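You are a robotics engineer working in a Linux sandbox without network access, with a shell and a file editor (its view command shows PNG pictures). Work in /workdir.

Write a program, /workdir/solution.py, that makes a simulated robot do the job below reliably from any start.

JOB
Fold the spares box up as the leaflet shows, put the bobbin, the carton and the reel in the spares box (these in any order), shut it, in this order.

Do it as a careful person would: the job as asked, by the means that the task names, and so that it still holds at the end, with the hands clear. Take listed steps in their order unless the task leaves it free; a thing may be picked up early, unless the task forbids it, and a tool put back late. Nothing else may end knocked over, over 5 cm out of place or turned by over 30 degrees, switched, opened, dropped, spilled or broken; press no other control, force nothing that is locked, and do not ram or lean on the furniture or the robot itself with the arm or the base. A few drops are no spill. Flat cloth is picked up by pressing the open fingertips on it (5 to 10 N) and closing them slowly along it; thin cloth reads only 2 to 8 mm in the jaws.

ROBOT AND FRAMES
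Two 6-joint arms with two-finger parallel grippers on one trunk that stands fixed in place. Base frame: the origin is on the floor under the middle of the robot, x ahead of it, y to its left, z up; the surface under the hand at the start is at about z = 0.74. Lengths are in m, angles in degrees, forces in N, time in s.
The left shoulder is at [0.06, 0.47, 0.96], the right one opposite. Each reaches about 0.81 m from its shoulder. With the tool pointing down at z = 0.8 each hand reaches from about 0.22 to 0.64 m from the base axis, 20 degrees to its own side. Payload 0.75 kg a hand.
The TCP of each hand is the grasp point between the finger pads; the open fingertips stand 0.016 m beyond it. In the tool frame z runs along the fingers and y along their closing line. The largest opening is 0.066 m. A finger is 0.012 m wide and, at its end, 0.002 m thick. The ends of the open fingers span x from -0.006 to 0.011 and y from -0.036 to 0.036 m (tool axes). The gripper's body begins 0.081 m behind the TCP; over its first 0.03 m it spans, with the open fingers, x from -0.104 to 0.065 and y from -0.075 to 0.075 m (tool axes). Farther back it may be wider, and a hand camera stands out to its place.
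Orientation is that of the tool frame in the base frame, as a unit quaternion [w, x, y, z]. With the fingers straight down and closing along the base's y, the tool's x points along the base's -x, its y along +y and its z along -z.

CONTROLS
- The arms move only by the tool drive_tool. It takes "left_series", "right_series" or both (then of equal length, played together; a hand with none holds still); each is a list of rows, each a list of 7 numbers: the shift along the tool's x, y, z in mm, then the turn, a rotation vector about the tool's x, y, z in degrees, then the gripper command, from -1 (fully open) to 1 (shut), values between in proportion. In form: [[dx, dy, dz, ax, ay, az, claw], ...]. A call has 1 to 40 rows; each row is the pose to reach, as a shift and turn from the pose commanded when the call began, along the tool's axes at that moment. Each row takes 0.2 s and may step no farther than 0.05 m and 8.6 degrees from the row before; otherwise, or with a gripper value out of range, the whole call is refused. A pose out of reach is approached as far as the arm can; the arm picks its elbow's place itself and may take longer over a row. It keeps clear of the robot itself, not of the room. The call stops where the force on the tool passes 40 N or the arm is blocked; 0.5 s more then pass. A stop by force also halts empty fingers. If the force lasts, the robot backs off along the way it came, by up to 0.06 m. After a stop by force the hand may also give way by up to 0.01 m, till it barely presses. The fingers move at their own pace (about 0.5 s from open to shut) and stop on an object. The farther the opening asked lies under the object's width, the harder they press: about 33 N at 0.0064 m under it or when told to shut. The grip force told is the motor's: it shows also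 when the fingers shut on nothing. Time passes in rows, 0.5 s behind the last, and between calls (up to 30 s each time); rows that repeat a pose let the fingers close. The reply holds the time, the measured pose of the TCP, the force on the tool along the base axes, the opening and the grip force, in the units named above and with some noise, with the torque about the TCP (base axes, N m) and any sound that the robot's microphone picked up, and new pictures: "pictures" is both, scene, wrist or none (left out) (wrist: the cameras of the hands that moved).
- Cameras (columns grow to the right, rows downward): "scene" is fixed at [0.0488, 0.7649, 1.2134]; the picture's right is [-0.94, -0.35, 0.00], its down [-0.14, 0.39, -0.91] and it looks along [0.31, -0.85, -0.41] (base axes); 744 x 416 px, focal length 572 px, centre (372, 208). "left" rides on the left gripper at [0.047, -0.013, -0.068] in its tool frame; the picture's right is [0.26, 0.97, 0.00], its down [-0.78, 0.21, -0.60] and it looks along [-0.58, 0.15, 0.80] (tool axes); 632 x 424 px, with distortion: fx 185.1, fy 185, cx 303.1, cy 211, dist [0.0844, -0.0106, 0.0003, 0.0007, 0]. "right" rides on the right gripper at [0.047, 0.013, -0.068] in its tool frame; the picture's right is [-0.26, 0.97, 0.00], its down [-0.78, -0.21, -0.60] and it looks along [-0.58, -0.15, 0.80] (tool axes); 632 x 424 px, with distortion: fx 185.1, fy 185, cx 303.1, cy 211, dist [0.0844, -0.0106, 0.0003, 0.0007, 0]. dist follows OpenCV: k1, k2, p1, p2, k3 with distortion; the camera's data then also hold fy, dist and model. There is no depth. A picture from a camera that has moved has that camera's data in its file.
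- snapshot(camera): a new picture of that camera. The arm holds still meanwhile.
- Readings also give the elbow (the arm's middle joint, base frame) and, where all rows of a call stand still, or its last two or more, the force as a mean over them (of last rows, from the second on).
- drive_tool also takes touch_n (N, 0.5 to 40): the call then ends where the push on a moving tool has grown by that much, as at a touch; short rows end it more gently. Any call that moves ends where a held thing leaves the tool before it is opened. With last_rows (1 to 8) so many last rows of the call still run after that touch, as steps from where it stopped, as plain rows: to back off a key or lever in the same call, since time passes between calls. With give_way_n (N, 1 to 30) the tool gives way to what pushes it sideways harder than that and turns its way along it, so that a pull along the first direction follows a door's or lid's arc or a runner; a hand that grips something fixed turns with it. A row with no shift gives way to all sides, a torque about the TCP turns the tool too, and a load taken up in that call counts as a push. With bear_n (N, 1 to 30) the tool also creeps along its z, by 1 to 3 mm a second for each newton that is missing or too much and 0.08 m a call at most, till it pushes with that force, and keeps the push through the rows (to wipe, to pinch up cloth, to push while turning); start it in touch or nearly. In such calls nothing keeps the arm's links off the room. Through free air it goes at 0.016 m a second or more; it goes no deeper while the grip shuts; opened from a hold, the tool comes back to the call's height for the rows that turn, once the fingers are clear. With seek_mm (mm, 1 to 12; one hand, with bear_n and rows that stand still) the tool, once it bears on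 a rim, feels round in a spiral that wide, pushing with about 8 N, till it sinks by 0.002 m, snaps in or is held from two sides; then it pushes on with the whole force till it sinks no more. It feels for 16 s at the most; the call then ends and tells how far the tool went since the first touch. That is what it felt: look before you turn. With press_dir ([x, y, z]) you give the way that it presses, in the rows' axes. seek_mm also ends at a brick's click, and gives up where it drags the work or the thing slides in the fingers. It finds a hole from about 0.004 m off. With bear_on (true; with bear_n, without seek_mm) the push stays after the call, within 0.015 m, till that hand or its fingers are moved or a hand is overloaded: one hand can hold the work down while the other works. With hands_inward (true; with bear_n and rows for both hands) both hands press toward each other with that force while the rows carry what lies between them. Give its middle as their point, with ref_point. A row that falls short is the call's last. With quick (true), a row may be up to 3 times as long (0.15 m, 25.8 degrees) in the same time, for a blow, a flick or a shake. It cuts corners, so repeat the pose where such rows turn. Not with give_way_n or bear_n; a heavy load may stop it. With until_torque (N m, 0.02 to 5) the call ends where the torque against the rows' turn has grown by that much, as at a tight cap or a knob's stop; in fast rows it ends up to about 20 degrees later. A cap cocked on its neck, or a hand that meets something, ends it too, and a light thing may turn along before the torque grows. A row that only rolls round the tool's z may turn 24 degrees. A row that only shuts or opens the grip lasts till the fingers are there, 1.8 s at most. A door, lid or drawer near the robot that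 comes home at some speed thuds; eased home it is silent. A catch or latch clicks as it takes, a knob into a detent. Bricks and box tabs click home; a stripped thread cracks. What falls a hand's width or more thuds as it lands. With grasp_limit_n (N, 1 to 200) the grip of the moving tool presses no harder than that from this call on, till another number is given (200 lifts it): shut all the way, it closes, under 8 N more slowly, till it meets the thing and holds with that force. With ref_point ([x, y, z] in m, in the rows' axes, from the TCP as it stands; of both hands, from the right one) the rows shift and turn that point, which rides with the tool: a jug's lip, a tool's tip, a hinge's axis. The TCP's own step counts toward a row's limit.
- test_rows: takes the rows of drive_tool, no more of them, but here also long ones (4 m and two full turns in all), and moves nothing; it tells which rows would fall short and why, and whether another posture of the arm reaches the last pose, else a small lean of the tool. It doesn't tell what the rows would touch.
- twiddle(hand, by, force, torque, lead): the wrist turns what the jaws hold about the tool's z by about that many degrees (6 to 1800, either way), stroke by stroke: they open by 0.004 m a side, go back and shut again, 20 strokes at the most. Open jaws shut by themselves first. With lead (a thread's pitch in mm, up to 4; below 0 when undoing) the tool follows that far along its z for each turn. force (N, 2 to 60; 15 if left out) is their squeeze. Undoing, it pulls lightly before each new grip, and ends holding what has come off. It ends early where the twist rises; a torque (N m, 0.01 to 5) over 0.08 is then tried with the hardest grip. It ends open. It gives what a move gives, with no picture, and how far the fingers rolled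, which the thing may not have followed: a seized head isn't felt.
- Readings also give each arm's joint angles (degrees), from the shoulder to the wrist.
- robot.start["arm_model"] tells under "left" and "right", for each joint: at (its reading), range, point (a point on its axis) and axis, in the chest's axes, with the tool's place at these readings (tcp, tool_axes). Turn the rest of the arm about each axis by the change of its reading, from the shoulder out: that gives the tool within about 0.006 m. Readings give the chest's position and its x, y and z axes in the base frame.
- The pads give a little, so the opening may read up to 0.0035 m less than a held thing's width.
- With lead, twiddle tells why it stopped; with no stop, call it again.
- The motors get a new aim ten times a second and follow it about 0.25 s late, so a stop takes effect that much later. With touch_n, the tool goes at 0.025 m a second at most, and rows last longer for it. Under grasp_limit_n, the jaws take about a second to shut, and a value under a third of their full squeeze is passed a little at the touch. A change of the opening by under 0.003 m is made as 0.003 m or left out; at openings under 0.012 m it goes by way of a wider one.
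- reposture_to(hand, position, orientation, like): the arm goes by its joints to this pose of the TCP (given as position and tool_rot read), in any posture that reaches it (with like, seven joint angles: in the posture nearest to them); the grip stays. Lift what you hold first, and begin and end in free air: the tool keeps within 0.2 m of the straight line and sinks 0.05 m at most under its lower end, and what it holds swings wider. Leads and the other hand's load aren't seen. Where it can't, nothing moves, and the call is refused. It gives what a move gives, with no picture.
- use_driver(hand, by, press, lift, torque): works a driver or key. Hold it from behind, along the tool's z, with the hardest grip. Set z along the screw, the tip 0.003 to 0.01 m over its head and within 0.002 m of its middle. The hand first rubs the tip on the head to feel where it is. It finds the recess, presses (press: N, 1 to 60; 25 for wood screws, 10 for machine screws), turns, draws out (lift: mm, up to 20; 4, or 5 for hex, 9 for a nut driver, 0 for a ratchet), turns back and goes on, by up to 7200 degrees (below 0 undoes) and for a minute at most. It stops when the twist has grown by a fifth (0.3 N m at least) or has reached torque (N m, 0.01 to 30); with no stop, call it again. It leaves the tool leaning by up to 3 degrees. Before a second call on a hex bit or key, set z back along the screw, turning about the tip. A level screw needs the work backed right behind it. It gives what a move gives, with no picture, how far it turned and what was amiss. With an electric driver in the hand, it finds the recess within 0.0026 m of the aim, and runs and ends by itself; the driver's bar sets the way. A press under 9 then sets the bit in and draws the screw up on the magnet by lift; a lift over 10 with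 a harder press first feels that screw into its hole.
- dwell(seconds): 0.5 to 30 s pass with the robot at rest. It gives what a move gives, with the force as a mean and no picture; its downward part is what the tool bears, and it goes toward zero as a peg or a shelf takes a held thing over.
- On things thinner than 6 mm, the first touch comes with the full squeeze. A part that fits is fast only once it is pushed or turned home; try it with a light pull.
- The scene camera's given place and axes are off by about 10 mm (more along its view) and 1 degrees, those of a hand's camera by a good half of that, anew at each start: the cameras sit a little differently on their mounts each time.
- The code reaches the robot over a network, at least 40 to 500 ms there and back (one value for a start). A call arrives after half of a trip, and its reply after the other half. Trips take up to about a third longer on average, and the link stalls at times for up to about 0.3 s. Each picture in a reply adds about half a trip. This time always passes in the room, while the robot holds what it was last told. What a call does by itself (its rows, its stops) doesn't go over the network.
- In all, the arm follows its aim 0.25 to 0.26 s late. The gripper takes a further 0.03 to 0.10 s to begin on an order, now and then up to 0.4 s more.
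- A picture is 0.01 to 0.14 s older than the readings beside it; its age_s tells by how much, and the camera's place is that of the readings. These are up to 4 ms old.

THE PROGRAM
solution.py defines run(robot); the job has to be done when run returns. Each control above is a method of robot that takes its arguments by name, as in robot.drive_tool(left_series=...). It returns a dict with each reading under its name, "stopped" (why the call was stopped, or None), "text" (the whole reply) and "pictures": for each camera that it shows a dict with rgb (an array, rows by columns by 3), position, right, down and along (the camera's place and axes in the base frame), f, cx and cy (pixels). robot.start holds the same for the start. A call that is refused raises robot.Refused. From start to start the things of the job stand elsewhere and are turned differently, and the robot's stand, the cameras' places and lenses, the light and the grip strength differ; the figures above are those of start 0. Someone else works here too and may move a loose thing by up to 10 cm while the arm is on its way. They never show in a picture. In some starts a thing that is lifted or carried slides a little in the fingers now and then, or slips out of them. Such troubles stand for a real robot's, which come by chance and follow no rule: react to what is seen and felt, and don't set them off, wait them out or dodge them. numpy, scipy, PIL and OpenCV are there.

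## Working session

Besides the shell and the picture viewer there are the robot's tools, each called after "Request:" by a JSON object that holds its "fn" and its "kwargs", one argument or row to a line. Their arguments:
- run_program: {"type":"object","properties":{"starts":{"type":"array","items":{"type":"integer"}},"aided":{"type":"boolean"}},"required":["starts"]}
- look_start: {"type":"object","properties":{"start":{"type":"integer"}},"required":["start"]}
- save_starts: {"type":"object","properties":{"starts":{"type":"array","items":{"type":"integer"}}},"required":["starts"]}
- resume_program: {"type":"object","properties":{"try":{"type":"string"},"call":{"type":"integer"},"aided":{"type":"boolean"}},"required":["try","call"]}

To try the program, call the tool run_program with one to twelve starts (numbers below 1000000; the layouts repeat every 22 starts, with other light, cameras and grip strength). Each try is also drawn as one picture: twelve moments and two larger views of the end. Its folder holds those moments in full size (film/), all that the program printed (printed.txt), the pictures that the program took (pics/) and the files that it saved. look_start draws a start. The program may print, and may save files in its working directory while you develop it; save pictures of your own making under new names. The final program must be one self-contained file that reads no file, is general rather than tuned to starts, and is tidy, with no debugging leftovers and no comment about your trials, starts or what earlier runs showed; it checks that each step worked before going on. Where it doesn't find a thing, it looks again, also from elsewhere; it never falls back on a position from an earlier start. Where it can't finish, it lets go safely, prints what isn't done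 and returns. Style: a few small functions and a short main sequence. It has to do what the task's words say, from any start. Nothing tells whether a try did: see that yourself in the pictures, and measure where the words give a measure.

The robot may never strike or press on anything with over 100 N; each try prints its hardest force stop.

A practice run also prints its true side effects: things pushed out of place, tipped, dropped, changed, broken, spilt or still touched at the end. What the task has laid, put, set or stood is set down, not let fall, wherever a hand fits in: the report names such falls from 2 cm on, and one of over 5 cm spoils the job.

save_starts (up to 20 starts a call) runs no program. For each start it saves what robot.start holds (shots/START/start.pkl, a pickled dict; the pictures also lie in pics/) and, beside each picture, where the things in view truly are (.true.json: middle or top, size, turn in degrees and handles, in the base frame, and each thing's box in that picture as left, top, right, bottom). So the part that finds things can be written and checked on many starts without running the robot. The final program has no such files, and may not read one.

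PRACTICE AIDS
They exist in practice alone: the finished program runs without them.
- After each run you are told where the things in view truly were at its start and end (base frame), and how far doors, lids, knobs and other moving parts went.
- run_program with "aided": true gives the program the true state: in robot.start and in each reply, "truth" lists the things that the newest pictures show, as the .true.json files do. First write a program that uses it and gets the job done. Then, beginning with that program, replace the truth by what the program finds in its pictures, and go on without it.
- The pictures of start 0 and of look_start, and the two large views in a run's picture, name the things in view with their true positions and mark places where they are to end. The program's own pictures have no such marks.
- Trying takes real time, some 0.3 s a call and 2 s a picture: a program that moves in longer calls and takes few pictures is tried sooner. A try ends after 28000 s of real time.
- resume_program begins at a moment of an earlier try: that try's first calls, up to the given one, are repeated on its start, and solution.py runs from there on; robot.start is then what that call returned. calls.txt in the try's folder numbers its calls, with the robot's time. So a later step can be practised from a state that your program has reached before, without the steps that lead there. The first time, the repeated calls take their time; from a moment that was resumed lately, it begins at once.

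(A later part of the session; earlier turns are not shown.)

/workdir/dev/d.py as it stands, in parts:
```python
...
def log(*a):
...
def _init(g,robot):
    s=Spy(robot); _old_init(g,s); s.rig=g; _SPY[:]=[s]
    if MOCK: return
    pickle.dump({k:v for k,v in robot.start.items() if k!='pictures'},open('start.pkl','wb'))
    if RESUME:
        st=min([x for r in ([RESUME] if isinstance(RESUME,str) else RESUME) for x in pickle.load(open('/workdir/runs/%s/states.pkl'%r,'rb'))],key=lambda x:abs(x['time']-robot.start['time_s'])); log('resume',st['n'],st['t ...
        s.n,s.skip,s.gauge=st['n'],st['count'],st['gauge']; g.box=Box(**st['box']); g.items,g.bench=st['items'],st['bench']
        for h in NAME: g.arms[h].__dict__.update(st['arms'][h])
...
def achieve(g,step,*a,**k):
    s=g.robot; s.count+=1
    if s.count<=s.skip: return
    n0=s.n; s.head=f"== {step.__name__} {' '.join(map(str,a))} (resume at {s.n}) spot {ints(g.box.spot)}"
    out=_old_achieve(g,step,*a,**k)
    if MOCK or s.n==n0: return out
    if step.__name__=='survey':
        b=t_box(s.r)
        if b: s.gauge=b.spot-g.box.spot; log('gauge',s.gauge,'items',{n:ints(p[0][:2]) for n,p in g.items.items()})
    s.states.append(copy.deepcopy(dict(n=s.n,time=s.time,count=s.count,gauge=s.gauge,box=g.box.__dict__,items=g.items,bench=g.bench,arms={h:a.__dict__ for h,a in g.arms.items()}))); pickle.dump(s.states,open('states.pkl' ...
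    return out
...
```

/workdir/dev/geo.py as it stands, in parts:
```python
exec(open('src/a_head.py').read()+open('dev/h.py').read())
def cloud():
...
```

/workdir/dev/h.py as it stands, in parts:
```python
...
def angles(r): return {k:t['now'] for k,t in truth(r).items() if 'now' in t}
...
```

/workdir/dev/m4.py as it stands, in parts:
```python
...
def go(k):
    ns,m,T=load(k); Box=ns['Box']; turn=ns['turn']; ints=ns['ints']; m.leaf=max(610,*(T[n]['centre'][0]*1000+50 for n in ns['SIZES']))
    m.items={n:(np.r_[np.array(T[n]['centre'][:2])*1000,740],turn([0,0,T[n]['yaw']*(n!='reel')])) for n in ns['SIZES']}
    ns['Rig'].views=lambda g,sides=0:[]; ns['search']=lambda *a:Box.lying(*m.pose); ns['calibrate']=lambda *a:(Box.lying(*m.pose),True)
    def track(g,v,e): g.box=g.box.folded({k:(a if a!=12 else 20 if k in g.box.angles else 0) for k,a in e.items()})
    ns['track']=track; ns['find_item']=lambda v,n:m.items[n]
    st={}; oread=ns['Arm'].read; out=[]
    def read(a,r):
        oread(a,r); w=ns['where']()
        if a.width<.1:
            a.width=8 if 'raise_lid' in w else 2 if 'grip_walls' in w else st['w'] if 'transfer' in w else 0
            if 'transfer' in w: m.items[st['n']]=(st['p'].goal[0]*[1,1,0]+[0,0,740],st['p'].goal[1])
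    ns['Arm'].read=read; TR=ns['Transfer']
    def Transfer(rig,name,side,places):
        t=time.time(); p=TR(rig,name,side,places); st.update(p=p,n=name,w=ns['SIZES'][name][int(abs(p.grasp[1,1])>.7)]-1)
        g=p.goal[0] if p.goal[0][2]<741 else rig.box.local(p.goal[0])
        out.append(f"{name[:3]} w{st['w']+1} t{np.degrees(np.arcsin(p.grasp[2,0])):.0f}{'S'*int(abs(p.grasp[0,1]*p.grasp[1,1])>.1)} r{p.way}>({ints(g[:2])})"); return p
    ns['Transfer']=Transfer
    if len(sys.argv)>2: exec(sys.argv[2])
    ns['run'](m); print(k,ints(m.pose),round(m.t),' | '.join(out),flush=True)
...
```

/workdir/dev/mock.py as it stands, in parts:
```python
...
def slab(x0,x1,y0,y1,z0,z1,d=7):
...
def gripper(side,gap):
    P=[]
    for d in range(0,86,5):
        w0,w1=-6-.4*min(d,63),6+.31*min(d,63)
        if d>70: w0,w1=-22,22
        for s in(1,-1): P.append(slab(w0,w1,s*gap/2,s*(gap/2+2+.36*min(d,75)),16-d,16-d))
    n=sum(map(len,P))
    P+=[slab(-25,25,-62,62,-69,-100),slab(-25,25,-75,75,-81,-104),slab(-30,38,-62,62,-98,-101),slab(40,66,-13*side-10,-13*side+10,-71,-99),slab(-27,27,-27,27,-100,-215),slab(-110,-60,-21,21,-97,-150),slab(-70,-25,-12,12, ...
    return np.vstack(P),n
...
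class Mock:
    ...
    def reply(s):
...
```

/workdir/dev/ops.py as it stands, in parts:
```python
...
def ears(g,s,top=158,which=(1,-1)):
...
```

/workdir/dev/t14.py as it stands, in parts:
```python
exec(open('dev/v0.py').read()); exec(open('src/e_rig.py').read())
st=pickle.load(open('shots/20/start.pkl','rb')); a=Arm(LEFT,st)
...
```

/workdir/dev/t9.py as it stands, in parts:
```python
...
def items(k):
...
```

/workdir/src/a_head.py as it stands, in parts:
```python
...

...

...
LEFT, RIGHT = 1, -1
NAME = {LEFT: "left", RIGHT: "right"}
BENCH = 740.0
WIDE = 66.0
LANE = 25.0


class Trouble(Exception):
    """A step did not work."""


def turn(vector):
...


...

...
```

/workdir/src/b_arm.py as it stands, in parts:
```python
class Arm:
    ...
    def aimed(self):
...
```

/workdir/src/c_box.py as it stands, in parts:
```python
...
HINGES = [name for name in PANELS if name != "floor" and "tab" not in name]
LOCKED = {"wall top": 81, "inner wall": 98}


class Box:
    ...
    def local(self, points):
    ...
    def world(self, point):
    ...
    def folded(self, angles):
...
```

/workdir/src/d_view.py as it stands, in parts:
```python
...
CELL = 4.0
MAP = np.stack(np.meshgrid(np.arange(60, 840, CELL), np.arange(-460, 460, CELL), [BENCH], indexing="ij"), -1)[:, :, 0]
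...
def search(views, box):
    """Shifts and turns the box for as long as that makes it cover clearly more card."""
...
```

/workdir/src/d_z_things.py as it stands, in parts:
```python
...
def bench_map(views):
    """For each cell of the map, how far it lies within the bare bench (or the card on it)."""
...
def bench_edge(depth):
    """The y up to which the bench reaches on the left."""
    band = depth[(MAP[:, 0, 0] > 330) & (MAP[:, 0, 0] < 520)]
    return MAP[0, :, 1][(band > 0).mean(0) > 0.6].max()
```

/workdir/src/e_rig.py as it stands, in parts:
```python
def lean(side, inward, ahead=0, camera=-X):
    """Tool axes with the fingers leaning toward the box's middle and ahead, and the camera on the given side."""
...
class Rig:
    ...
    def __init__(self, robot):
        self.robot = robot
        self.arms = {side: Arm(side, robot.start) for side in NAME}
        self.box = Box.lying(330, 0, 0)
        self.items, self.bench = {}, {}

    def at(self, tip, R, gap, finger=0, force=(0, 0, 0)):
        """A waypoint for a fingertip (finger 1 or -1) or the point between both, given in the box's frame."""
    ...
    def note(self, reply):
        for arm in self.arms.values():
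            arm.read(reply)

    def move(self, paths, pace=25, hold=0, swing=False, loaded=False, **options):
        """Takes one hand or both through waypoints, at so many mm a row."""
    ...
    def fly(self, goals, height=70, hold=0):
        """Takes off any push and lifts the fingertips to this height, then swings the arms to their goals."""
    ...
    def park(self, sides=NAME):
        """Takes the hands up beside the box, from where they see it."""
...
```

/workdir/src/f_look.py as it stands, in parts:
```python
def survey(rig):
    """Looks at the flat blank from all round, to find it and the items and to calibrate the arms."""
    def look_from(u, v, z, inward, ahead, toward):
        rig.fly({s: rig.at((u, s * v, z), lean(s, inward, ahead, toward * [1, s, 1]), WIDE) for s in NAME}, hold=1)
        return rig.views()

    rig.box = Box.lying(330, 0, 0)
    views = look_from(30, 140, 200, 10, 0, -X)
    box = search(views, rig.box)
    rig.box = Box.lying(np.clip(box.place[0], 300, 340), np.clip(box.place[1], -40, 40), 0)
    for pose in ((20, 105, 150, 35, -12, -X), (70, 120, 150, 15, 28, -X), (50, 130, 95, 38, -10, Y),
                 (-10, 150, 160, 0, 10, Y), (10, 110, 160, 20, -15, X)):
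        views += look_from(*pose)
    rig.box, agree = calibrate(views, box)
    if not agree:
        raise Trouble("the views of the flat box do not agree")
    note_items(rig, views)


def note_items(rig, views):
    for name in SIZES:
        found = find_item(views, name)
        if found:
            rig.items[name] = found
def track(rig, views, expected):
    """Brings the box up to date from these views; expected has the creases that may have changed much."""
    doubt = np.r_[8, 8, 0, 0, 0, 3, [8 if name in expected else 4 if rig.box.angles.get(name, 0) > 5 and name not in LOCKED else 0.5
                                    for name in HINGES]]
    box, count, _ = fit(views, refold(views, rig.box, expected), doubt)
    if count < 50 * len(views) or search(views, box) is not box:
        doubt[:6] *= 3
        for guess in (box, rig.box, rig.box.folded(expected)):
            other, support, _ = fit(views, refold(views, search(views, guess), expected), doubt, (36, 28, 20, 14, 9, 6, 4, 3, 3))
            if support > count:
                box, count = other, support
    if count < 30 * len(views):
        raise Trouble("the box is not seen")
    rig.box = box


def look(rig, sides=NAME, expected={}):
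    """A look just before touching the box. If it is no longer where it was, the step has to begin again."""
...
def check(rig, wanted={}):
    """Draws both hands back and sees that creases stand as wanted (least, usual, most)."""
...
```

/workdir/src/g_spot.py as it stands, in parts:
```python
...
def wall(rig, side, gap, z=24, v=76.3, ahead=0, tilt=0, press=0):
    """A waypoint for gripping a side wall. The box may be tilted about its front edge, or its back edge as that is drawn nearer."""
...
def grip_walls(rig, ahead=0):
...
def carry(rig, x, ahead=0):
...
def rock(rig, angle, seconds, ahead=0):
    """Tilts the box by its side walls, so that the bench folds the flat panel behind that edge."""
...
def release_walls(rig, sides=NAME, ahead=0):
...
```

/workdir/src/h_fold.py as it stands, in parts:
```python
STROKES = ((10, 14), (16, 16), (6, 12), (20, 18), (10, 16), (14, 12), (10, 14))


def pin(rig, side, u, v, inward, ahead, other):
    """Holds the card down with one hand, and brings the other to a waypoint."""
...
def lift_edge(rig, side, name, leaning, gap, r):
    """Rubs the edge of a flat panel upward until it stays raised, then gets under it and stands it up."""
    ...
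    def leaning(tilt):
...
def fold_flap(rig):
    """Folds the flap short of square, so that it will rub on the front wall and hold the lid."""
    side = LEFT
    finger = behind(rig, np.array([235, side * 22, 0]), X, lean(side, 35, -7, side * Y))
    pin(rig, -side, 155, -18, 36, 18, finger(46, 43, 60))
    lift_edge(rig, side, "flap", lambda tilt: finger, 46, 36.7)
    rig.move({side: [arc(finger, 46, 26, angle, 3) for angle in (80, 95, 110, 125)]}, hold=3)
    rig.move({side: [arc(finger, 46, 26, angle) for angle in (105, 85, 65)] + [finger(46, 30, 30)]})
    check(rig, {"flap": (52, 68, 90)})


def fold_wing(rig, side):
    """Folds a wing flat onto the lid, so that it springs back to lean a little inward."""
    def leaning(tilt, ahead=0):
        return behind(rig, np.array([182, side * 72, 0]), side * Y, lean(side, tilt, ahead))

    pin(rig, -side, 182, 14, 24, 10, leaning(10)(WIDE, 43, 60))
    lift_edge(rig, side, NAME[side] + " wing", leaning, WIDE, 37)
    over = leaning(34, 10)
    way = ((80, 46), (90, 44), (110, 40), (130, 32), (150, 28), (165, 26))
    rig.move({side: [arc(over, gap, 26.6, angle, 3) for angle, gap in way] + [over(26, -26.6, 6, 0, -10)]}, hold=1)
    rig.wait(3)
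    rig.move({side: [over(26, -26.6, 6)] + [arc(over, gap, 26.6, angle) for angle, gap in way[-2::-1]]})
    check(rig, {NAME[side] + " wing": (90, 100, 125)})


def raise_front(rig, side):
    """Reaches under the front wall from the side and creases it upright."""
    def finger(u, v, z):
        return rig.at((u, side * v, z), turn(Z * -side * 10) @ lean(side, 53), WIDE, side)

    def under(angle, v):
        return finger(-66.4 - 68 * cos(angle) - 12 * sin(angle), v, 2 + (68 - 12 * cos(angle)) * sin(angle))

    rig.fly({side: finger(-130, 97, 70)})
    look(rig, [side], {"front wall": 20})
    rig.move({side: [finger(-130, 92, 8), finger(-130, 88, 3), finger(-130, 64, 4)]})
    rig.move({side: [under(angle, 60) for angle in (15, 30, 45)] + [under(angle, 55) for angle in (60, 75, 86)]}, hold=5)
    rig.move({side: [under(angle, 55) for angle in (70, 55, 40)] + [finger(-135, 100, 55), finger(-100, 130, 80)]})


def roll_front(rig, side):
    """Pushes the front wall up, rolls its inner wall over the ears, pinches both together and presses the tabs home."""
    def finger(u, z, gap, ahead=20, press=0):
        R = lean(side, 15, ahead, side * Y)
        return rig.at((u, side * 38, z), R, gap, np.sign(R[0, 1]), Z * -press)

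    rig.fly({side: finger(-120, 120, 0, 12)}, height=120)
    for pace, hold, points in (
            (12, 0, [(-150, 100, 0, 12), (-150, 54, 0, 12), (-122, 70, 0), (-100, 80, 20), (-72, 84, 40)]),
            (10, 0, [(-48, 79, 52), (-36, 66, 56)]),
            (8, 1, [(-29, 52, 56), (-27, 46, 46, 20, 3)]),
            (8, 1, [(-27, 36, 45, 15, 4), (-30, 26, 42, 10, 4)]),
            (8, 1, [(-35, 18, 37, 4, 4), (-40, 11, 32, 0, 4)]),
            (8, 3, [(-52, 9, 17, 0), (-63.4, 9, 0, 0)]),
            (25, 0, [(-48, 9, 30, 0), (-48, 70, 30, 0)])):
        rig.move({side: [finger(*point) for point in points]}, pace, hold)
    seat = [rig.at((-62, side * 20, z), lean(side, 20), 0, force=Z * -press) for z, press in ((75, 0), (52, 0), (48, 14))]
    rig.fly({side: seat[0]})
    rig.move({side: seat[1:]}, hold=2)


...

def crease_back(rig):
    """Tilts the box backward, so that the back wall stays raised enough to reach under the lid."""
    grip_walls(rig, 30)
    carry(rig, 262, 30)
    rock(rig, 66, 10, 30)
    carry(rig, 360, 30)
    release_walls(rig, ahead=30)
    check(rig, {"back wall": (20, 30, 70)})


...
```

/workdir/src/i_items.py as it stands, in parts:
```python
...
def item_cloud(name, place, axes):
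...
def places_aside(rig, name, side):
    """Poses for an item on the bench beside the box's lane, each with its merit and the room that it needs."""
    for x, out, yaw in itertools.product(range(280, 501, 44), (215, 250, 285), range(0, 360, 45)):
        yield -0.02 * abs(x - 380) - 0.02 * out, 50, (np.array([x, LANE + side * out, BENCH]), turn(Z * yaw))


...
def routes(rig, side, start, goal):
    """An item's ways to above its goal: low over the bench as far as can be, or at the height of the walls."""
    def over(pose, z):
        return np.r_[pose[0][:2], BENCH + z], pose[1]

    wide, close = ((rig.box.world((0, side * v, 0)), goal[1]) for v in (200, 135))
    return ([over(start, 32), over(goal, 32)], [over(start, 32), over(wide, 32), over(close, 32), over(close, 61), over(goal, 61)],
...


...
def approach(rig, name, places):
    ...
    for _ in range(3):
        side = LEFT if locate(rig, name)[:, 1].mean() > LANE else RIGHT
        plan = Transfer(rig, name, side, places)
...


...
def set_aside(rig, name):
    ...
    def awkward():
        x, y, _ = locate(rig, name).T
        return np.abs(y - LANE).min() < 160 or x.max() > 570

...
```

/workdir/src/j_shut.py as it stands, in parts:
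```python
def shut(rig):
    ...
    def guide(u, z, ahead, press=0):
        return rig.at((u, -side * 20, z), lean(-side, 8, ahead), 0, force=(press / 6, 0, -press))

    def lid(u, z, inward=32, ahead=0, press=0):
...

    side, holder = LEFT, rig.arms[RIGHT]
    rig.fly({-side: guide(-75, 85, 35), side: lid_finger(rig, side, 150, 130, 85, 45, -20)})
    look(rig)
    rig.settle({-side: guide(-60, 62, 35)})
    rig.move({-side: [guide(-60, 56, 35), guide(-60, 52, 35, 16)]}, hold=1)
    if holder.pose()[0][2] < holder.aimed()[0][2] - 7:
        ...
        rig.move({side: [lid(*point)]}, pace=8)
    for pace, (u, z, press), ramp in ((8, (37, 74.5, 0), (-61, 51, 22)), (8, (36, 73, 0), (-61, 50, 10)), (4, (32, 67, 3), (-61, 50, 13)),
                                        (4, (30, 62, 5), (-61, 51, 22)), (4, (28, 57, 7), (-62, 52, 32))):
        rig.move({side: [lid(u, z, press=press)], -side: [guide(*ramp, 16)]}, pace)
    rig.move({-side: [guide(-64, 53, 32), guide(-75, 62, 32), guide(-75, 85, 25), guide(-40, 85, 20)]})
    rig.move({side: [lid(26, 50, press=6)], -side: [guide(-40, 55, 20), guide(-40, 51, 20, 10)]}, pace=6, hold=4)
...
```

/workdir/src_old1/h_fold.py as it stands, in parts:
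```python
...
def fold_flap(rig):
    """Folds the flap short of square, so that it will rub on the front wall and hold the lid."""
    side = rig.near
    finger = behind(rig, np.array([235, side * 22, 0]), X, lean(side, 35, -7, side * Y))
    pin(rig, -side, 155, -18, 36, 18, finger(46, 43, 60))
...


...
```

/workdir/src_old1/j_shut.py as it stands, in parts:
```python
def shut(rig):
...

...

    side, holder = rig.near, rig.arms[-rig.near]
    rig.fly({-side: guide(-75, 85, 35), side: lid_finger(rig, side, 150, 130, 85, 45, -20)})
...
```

```bash
cd /workdir && cp -r src src_old2 && python3 - <<'P'
import re
def sub(f,a,b,n=1):
    s=open(f).read(); assert s.count(a)>=1,(f,a); open(f,'w').write(s.replace(a,b) if n==0 else s.replace(a,b,n))
sub('src/a_head.py','LANE = 25.0\n','')
sub('src/d_z_things.py','''(MAP[:, 0, 0] > 330) & (MAP[:, 0, 0] < 520)]''','''np.abs(MAP[:, 0, 0] - 360) < 70]''')
sub('src/e_rig.py','''        self.items, self.bench = {}, {}
''','''        self.items, self.bench, self.clicks = {}, {}, 0
        self.depth, self.lane, self.near = None, 0, LEFT
''')
sub('src/e_rig.py','''            arm.read(reply)
''','''            arm.read(reply)
        self.clicks += bool(re.search("heard.*click", reply["text"]))
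''')
sub('src/f_look.py','''    note_items(rig, views)


def note_items''','''    note_items(rig, views)
    rig.depth = bench_map(views)
    rig.lane = np.clip(bench_edge(rig.depth) - 220, -45, 25)
    rig.near = LEFT if rig.lane > 0 else RIGHT


def note_items''')
sub('src/f_look.py','to find it and the items and to calibrate the arms."""','''to find it and the items and to calibrate the arms.

    Chooses the lane in which the box is worked on so that the items have room on the bench beside it.
    """''')
sub('src/f_look.py','tries=4','tries=5')
sub('src/g_spot.py','LANE','rig.lane',0)
sub('src/h_fold.py','''    side = LEFT
    finger = behind''','''    side = rig.near
    finger = behind''')
sub('src/h_fold.py','''    side = LEFT
    rig.fly({-side: grip''','''    side = rig.near
    rig.fly({-side: grip''')
sub('src/h_fold.py','''    pin(rig, -side, 182, 14, 24, 10, leaning(10)(WIDE, 43, 60))
    lift_edge(rig, side, NAME[side] + " wing", leaning, WIDE, 37)''','''    pin(rig, -side, 182, 20, 28, 10, leaning(10)(46, 43, 60))
    lift_edge(rig, side, NAME[side] + " wing", leaning, 46, 37)''')
s=open('src/h_fold.py').read()
a=s.index('def roll_front'); b=s.index('def crease_back')
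s=s[:a]+'''def front_finger(rig, side, u, z, gap, ahead=20, press=0):
    """A waypoint for the inner one of two fingers that lie across the front wall."""
    R = lean(side, 15, ahead, side * Y)
    return rig.at((u, side * 38, z), R, gap, np.sign(R[0, 1]), Z * -press)


def work_front(rig, side, pace, hold, *points):
    rig.move({side: [front_finger(rig, side, *point) for point in points]}, pace, hold)


def roll_front(rig, side):
    """Pushes the front wall up and rolls its top over the ears."""
    rig.fly({side: front_finger(rig, side, -120, 120, 0, 12)}, height=120)
    work_front(rig, side, 12, 0, (-150, 100, 0, 12), (-150, 54, 0, 12), (-122, 70, 0), (-100, 80, 20), (-72, 84, 40))
    work_front(rig, side, 10, 0, (-48, 79, 52), (-36, 66, 56), (-29, 52, 56))


def catch_front(rig, side):
    """Takes a front wall that is rolled but has sprung back between the fingers again."""
    rig.fly({side: front_finger(rig, side, -48, 100, 62, 28)}, height=90)
    work_front(rig, side, 10, 0, (-48, 58, 62, 28), (-27, 54, 54, 22))


def lock_front(rig, side):
    """Folds the inner wall down, eases its tabs over their slots until they drop in, and presses them home."""
    work_front(rig, side, 8, 1, (-27, 46, 46, 20, 3))
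    work_front(rig, side, 8, 1, (-27, 36, 45, 15, 4), (-30, 26, 42, 10, 4))
    work_front(rig, side, 8, 1, (-35, 18, 37, 4, 4), (-40, 11, 32, 0, 4))
    rig.box = rig.box.folded(SPRUNG)
    holder = rig.arms[-side]
    outside = -68 + (holder.pose()[0] - holder.aimed()[0]) @ rig.box.axes[:, 0]
    for gap in (22, 18, 14, 11, 14, 10, 14, 8, 16):
        work_front(rig, side, 8, 3, (outside + gap, 9, gap, 0))
    work_front(rig, side, 25, 0, (outside + 20, 9, 30, 0), (outside + 20, 70, 30, 0))
    seat = [rig.at((outside + 7, side * 20, z), lean(side, 20), 0, force=Z * -press) for z, press in ((75, 0), (52, 0), (48, 16))]
    rig.fly({side: seat[0]})
    rig.move({side: seat[1:]}, hold=2)


def fold_front(rig):
    """With one hand holding a side wall, folds the front wall over the ears until its tabs click home."""
    side, rolled, clicks = rig.near, rig.box.angles.get("inner wall", 0) > 30, rig.clicks
    grip_walls(rig)
    carry(rig, 366)
    if not rolled:
        rock(rig, -52, 0.5)
    release_walls(rig, [side])
    rig.move({-side: [wall(rig, -side, 0, 22, press=5)]})
    for attempt in range(3):
        if rolled or attempt:
            catch_front(rig, side)
        else:
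            raise_front(rig, side)
            roll_front(rig, side)
        lock_front(rig, side)
        if rig.clicks > clicks:
            rig.box = rig.box.folded(LOCKED)
            break
    rig.park([side])
    release_walls(rig, [-side])
    check(rig, {"front wall": (76, 89, 108)})
    rig.box = rig.box.folded(LOCKED)


'''+s[b:]
s=s.replace('''    look(rig, [side], {"front wall": 20})
''','')
s=s.replace('''(14, 12), (10, 14))
''','''(14, 12), (10, 14))
SPRUNG = {"front wall": 52, "wall top": 52, "inner wall": 61}
LOCKED = {"front wall": 89, "wall top": 84, "inner wall": 95}
''')
open('src/h_fold.py','w').write(s)
sub('src/c_box.py','LOCKED = {"wall top": 81, "inner wall": 98}\n','')
sub('src/f_look.py','''    doubt = np.r_[8, 8, 0, 0, 0, 3, [8 if name in expected else 4 if rig.box.angles.get(name, 0) > 5 and name not in LOCKED else 0.5
                                    for name in HINGES]]''','''    loose = [name for name, angle in rig.box.angles.items() if angle > 5 and name not in ("wall top", "inner wall")]
    doubt = np.r_[8, 8, 0, 0, 0, 3, [8 if name in expected else 4 if name in loose else 0.5 for name in HINGES]]''')
# items
sub('src/i_items.py','''    for x, out, yaw in itertools.product(range(280, 501, 44), (215, 250, 285), range(0, 360, 45)):
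        yield -0.02 * abs(x - 380) - 0.02 * out, 50, (np.array([x, LANE + side * out, BENCH]), turn(Z * yaw))
''','''    for x, out, yaw in itertools.product(range(280, 521, 24), (180, 195, 215, 250), range(0, 360, 30)):
        pose = np.array([x, rig.lane + side * out, BENCH]), turn(Z * yaw)
        apart = np.abs(item_cloud(name, *pose)[:, 1] - rig.lane).min()
        depth = rig.depth[tuple(np.int32((pose[0] - MAP[0, 0])[:2] / CELL))]
        if apart > 160 and depth > 30:
            yield 0.1 * min(apart, 190) + 0.25 * min(depth, 64) - 0.03 * abs(x - 390) - 0.01 * out, 40, pose
''')
sub('src/i_items.py','''    wide, close = ((rig.box.world((0, side * v, 0)), goal[1]) for v in (200, 135))''',
'''    out = np.clip(side * rig.box.local(start[0])[1], 150, 200)
    wide, close = ((rig.box.world((0, side * v, 0)), goal[1]) for v in (out, 135))''')
sub('src/i_items.py','np.abs(y - LANE).min() < 160','np.abs(y - rig.lane).min() < 147')
sub('src/i_items.py','> LANE else','> rig.lane else')
# shut
sub('src/j_shut.py','''    side, holder = LEFT, rig.arms[RIGHT]''','''    side, holder = rig.near, rig.arms[-rig.near]''')
sub('src/j_shut.py','''guide(-60, 62, 35)})
    rig.move({-side: [guide(-60, 56, 35), guide(-60, 52, 35, 16)]}''','''guide(-58, 62, 35)})
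    rig.move({-side: [guide(-58, 56, 35), guide(-58, 52, 35, 16)]}''')
sub('src/j_shut.py','''((8, (37, 74.5, 0), (-61, 51, 22)), (8, (36, 73, 0), (-61, 50, 10)), (4, (32, 67, 3), (-61, 50, 13)),
                                        (4, (30, 62, 5), (-61, 51, 22)), (4, (28, 57, 7), (-62, 52, 32))):
        rig.move({side: [lid(u, z, press=press)], -side: [guide(*ramp, 16)]}, pace)
''','''((8, (37, 74.5, 0), (-58, 51, 22)), (8, (36, 73, 0), (-58, 50, 10)), (4, (32, 67, 3), (-58, 50, 13)),
                                        (4, (30, 62, 5), (-59, 51, 22)), (4, (28, 57, 7), (-61, 52, 32))):
        rig.move({side: [lid(u, z, press=press)], -side: [guide(*ramp, 16)]}, pace)
    if rig.arms[side].pose()[0][2] > rig.arms[side].aimed()[0][2]:
        raise Trouble("the flap has not gone in")
''')
sub('src/j_shut.py','force=(press / 6, 0, -press)','force=(press / 4, 0, -press)')
# dev
sub('dev/d.py',"g.items,g.bench=st['items'],st['bench']","g.items,g.bench=st['items'],st['bench']; g.depth,g.lane,g.near=st.get('lane',(np.full(MAP.shape[:2],99.),25,LEFT))")
sub('dev/d.py',"items=g.items,bench=g.bench,","items=g.items,bench=g.bench,lane=(g.depth,g.lane,g.near),")
sub('dev/d.py',"log('gauge',s.gauge,","log('lane',g.lane,'edge',bench_edge(g.depth),'gauge',s.gauge,")
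sub('dev/m4.py',"    ns['track']=track;","""    E=185 if k%22 in(4,9,11,13,14,15,16,17) else 240 if k%22 in (2,18,19,20) else 288; MAP=ns['MAP']; ns['bench_map']=lambda v:np.maximum(np.minimum(E-MAP[...,1],MAP[...,0]-215),0)
    ns['track']=track;""")
sub('dev/mock.py',"slab(-25,25,-75,75,-81,-104)","slab(-25,25,-62-gap/5,62+gap/5,-81,-104)")
P
grep -n "LANE" src/*.py; ./b dev/d.py && (python3 dev/m4.py "[9,11,16,4]" > /tmp/m_a.txt 2>&1 & python3 dev/m4.py "[13,14,15,17]" > /tmp/m_b.txt 2>&1; wait); cat /tmp/m_a.txt /tmp/m_b.txt | cut -c1-250
```

```text
277 shut [-1]  leaf=11
The box is folded, filled and shut.
9 320 -61 -15 653 car w30 t-36 r0>(328 144) | bob w28 t0 r0>(424 144) | car w30 t-24 r1>(27 26) | bob w36 t0 r1>(-27 26) | ree w36 t0S r1>(0 -35)
The box is folded, filled and shut.
11 362 -86 -16 650 car w30 t0 r0>(400 144) | bob w28 t-36 r0>(496 144) | car w30 t-24 r1>(27 26) | bob w28 t0 r1>(-27 26) | ree w36 t0S r1>(0 -35)
277 shut [-1]  leaf=11
The box is folded, filled and shut.
16 339 -63 4 650 car w30 t0 r0>(400 144) | bob w28 t36 r0>(304 144) | car w30 t-24 r1>(27 26) | bob w28 t0 r1>(-27 26) | ree w36 t0S r1>(0 -35)
277 shut [-1]  leaf=11
The box is folded, filled and shut.
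4 265 -68 -4 650 car w30 t0 r0>(400 144) | bob w28 t-12 r0>(304 144) | car w30 t-24 r1>(27 26) | bob w28 t0 r1>(-27 26) | ree w36 t0S r1>(0 -35)
277 shut [-1]  leaf=11
The box is folded, filled and shut.
13 355 -84 -6 651 car w30 t-12 r0>(328 144) | bob w28 t0 r0>(424 144) | car w30 t-24 r1>(27 26) | bob w28 t0 r1>(-27 26) | ree w36 t0S r1>(0 -35)
The box is folded, filled and shut.
14 351 -92 17 652 car w30 t0 r0>(400 144) | bob w28 t-24S r0>(304 144) | car w30 t-24 r1>(27 26) | bob w28 t0 r1>(-27 26) | ree w36 t0S r1>(0 -35)
The box is folded, filled and shut.
15 371 -88 25 658 car w30 t-36 r0>(328 144) | bob w36 t-24 r1>(424 144) | car w30 t-24 r1>(27 26) | bob w28 t0 r1>(-27 26) | ree w36 t0S r1>(0 -35)
265 shut [-1]  leaf=11
The box is folded, filled and shut.
17 317 -60 -5 633 car w30 t-24 r0>(304 144) | car w30 t-24 r1>(27 26) | bob w28 t0 r1>(-27 26) | ree w36 t0S r1>(0 -35)
```

```bash
cd /workdir && python3 - <<'P'
s=open('src/i_items.py').read()
s=s.replace('''            yield 0.1 * min(apart, 190) + 0.25 * min(depth, 64) - 0.03 * abs(x - 390) - 0.01 * out, 40, pose''',
'''            yield 0.1 * min(apart, 190) + 0.25 * min(depth, 64) - 0.03 * abs(x - 400) - 0.01 * out - 3 * (x < 370), 40, pose''')
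open('src/i_items.py','w').write(s)
P
./b dev/d.py
```

```text
(no output)
```

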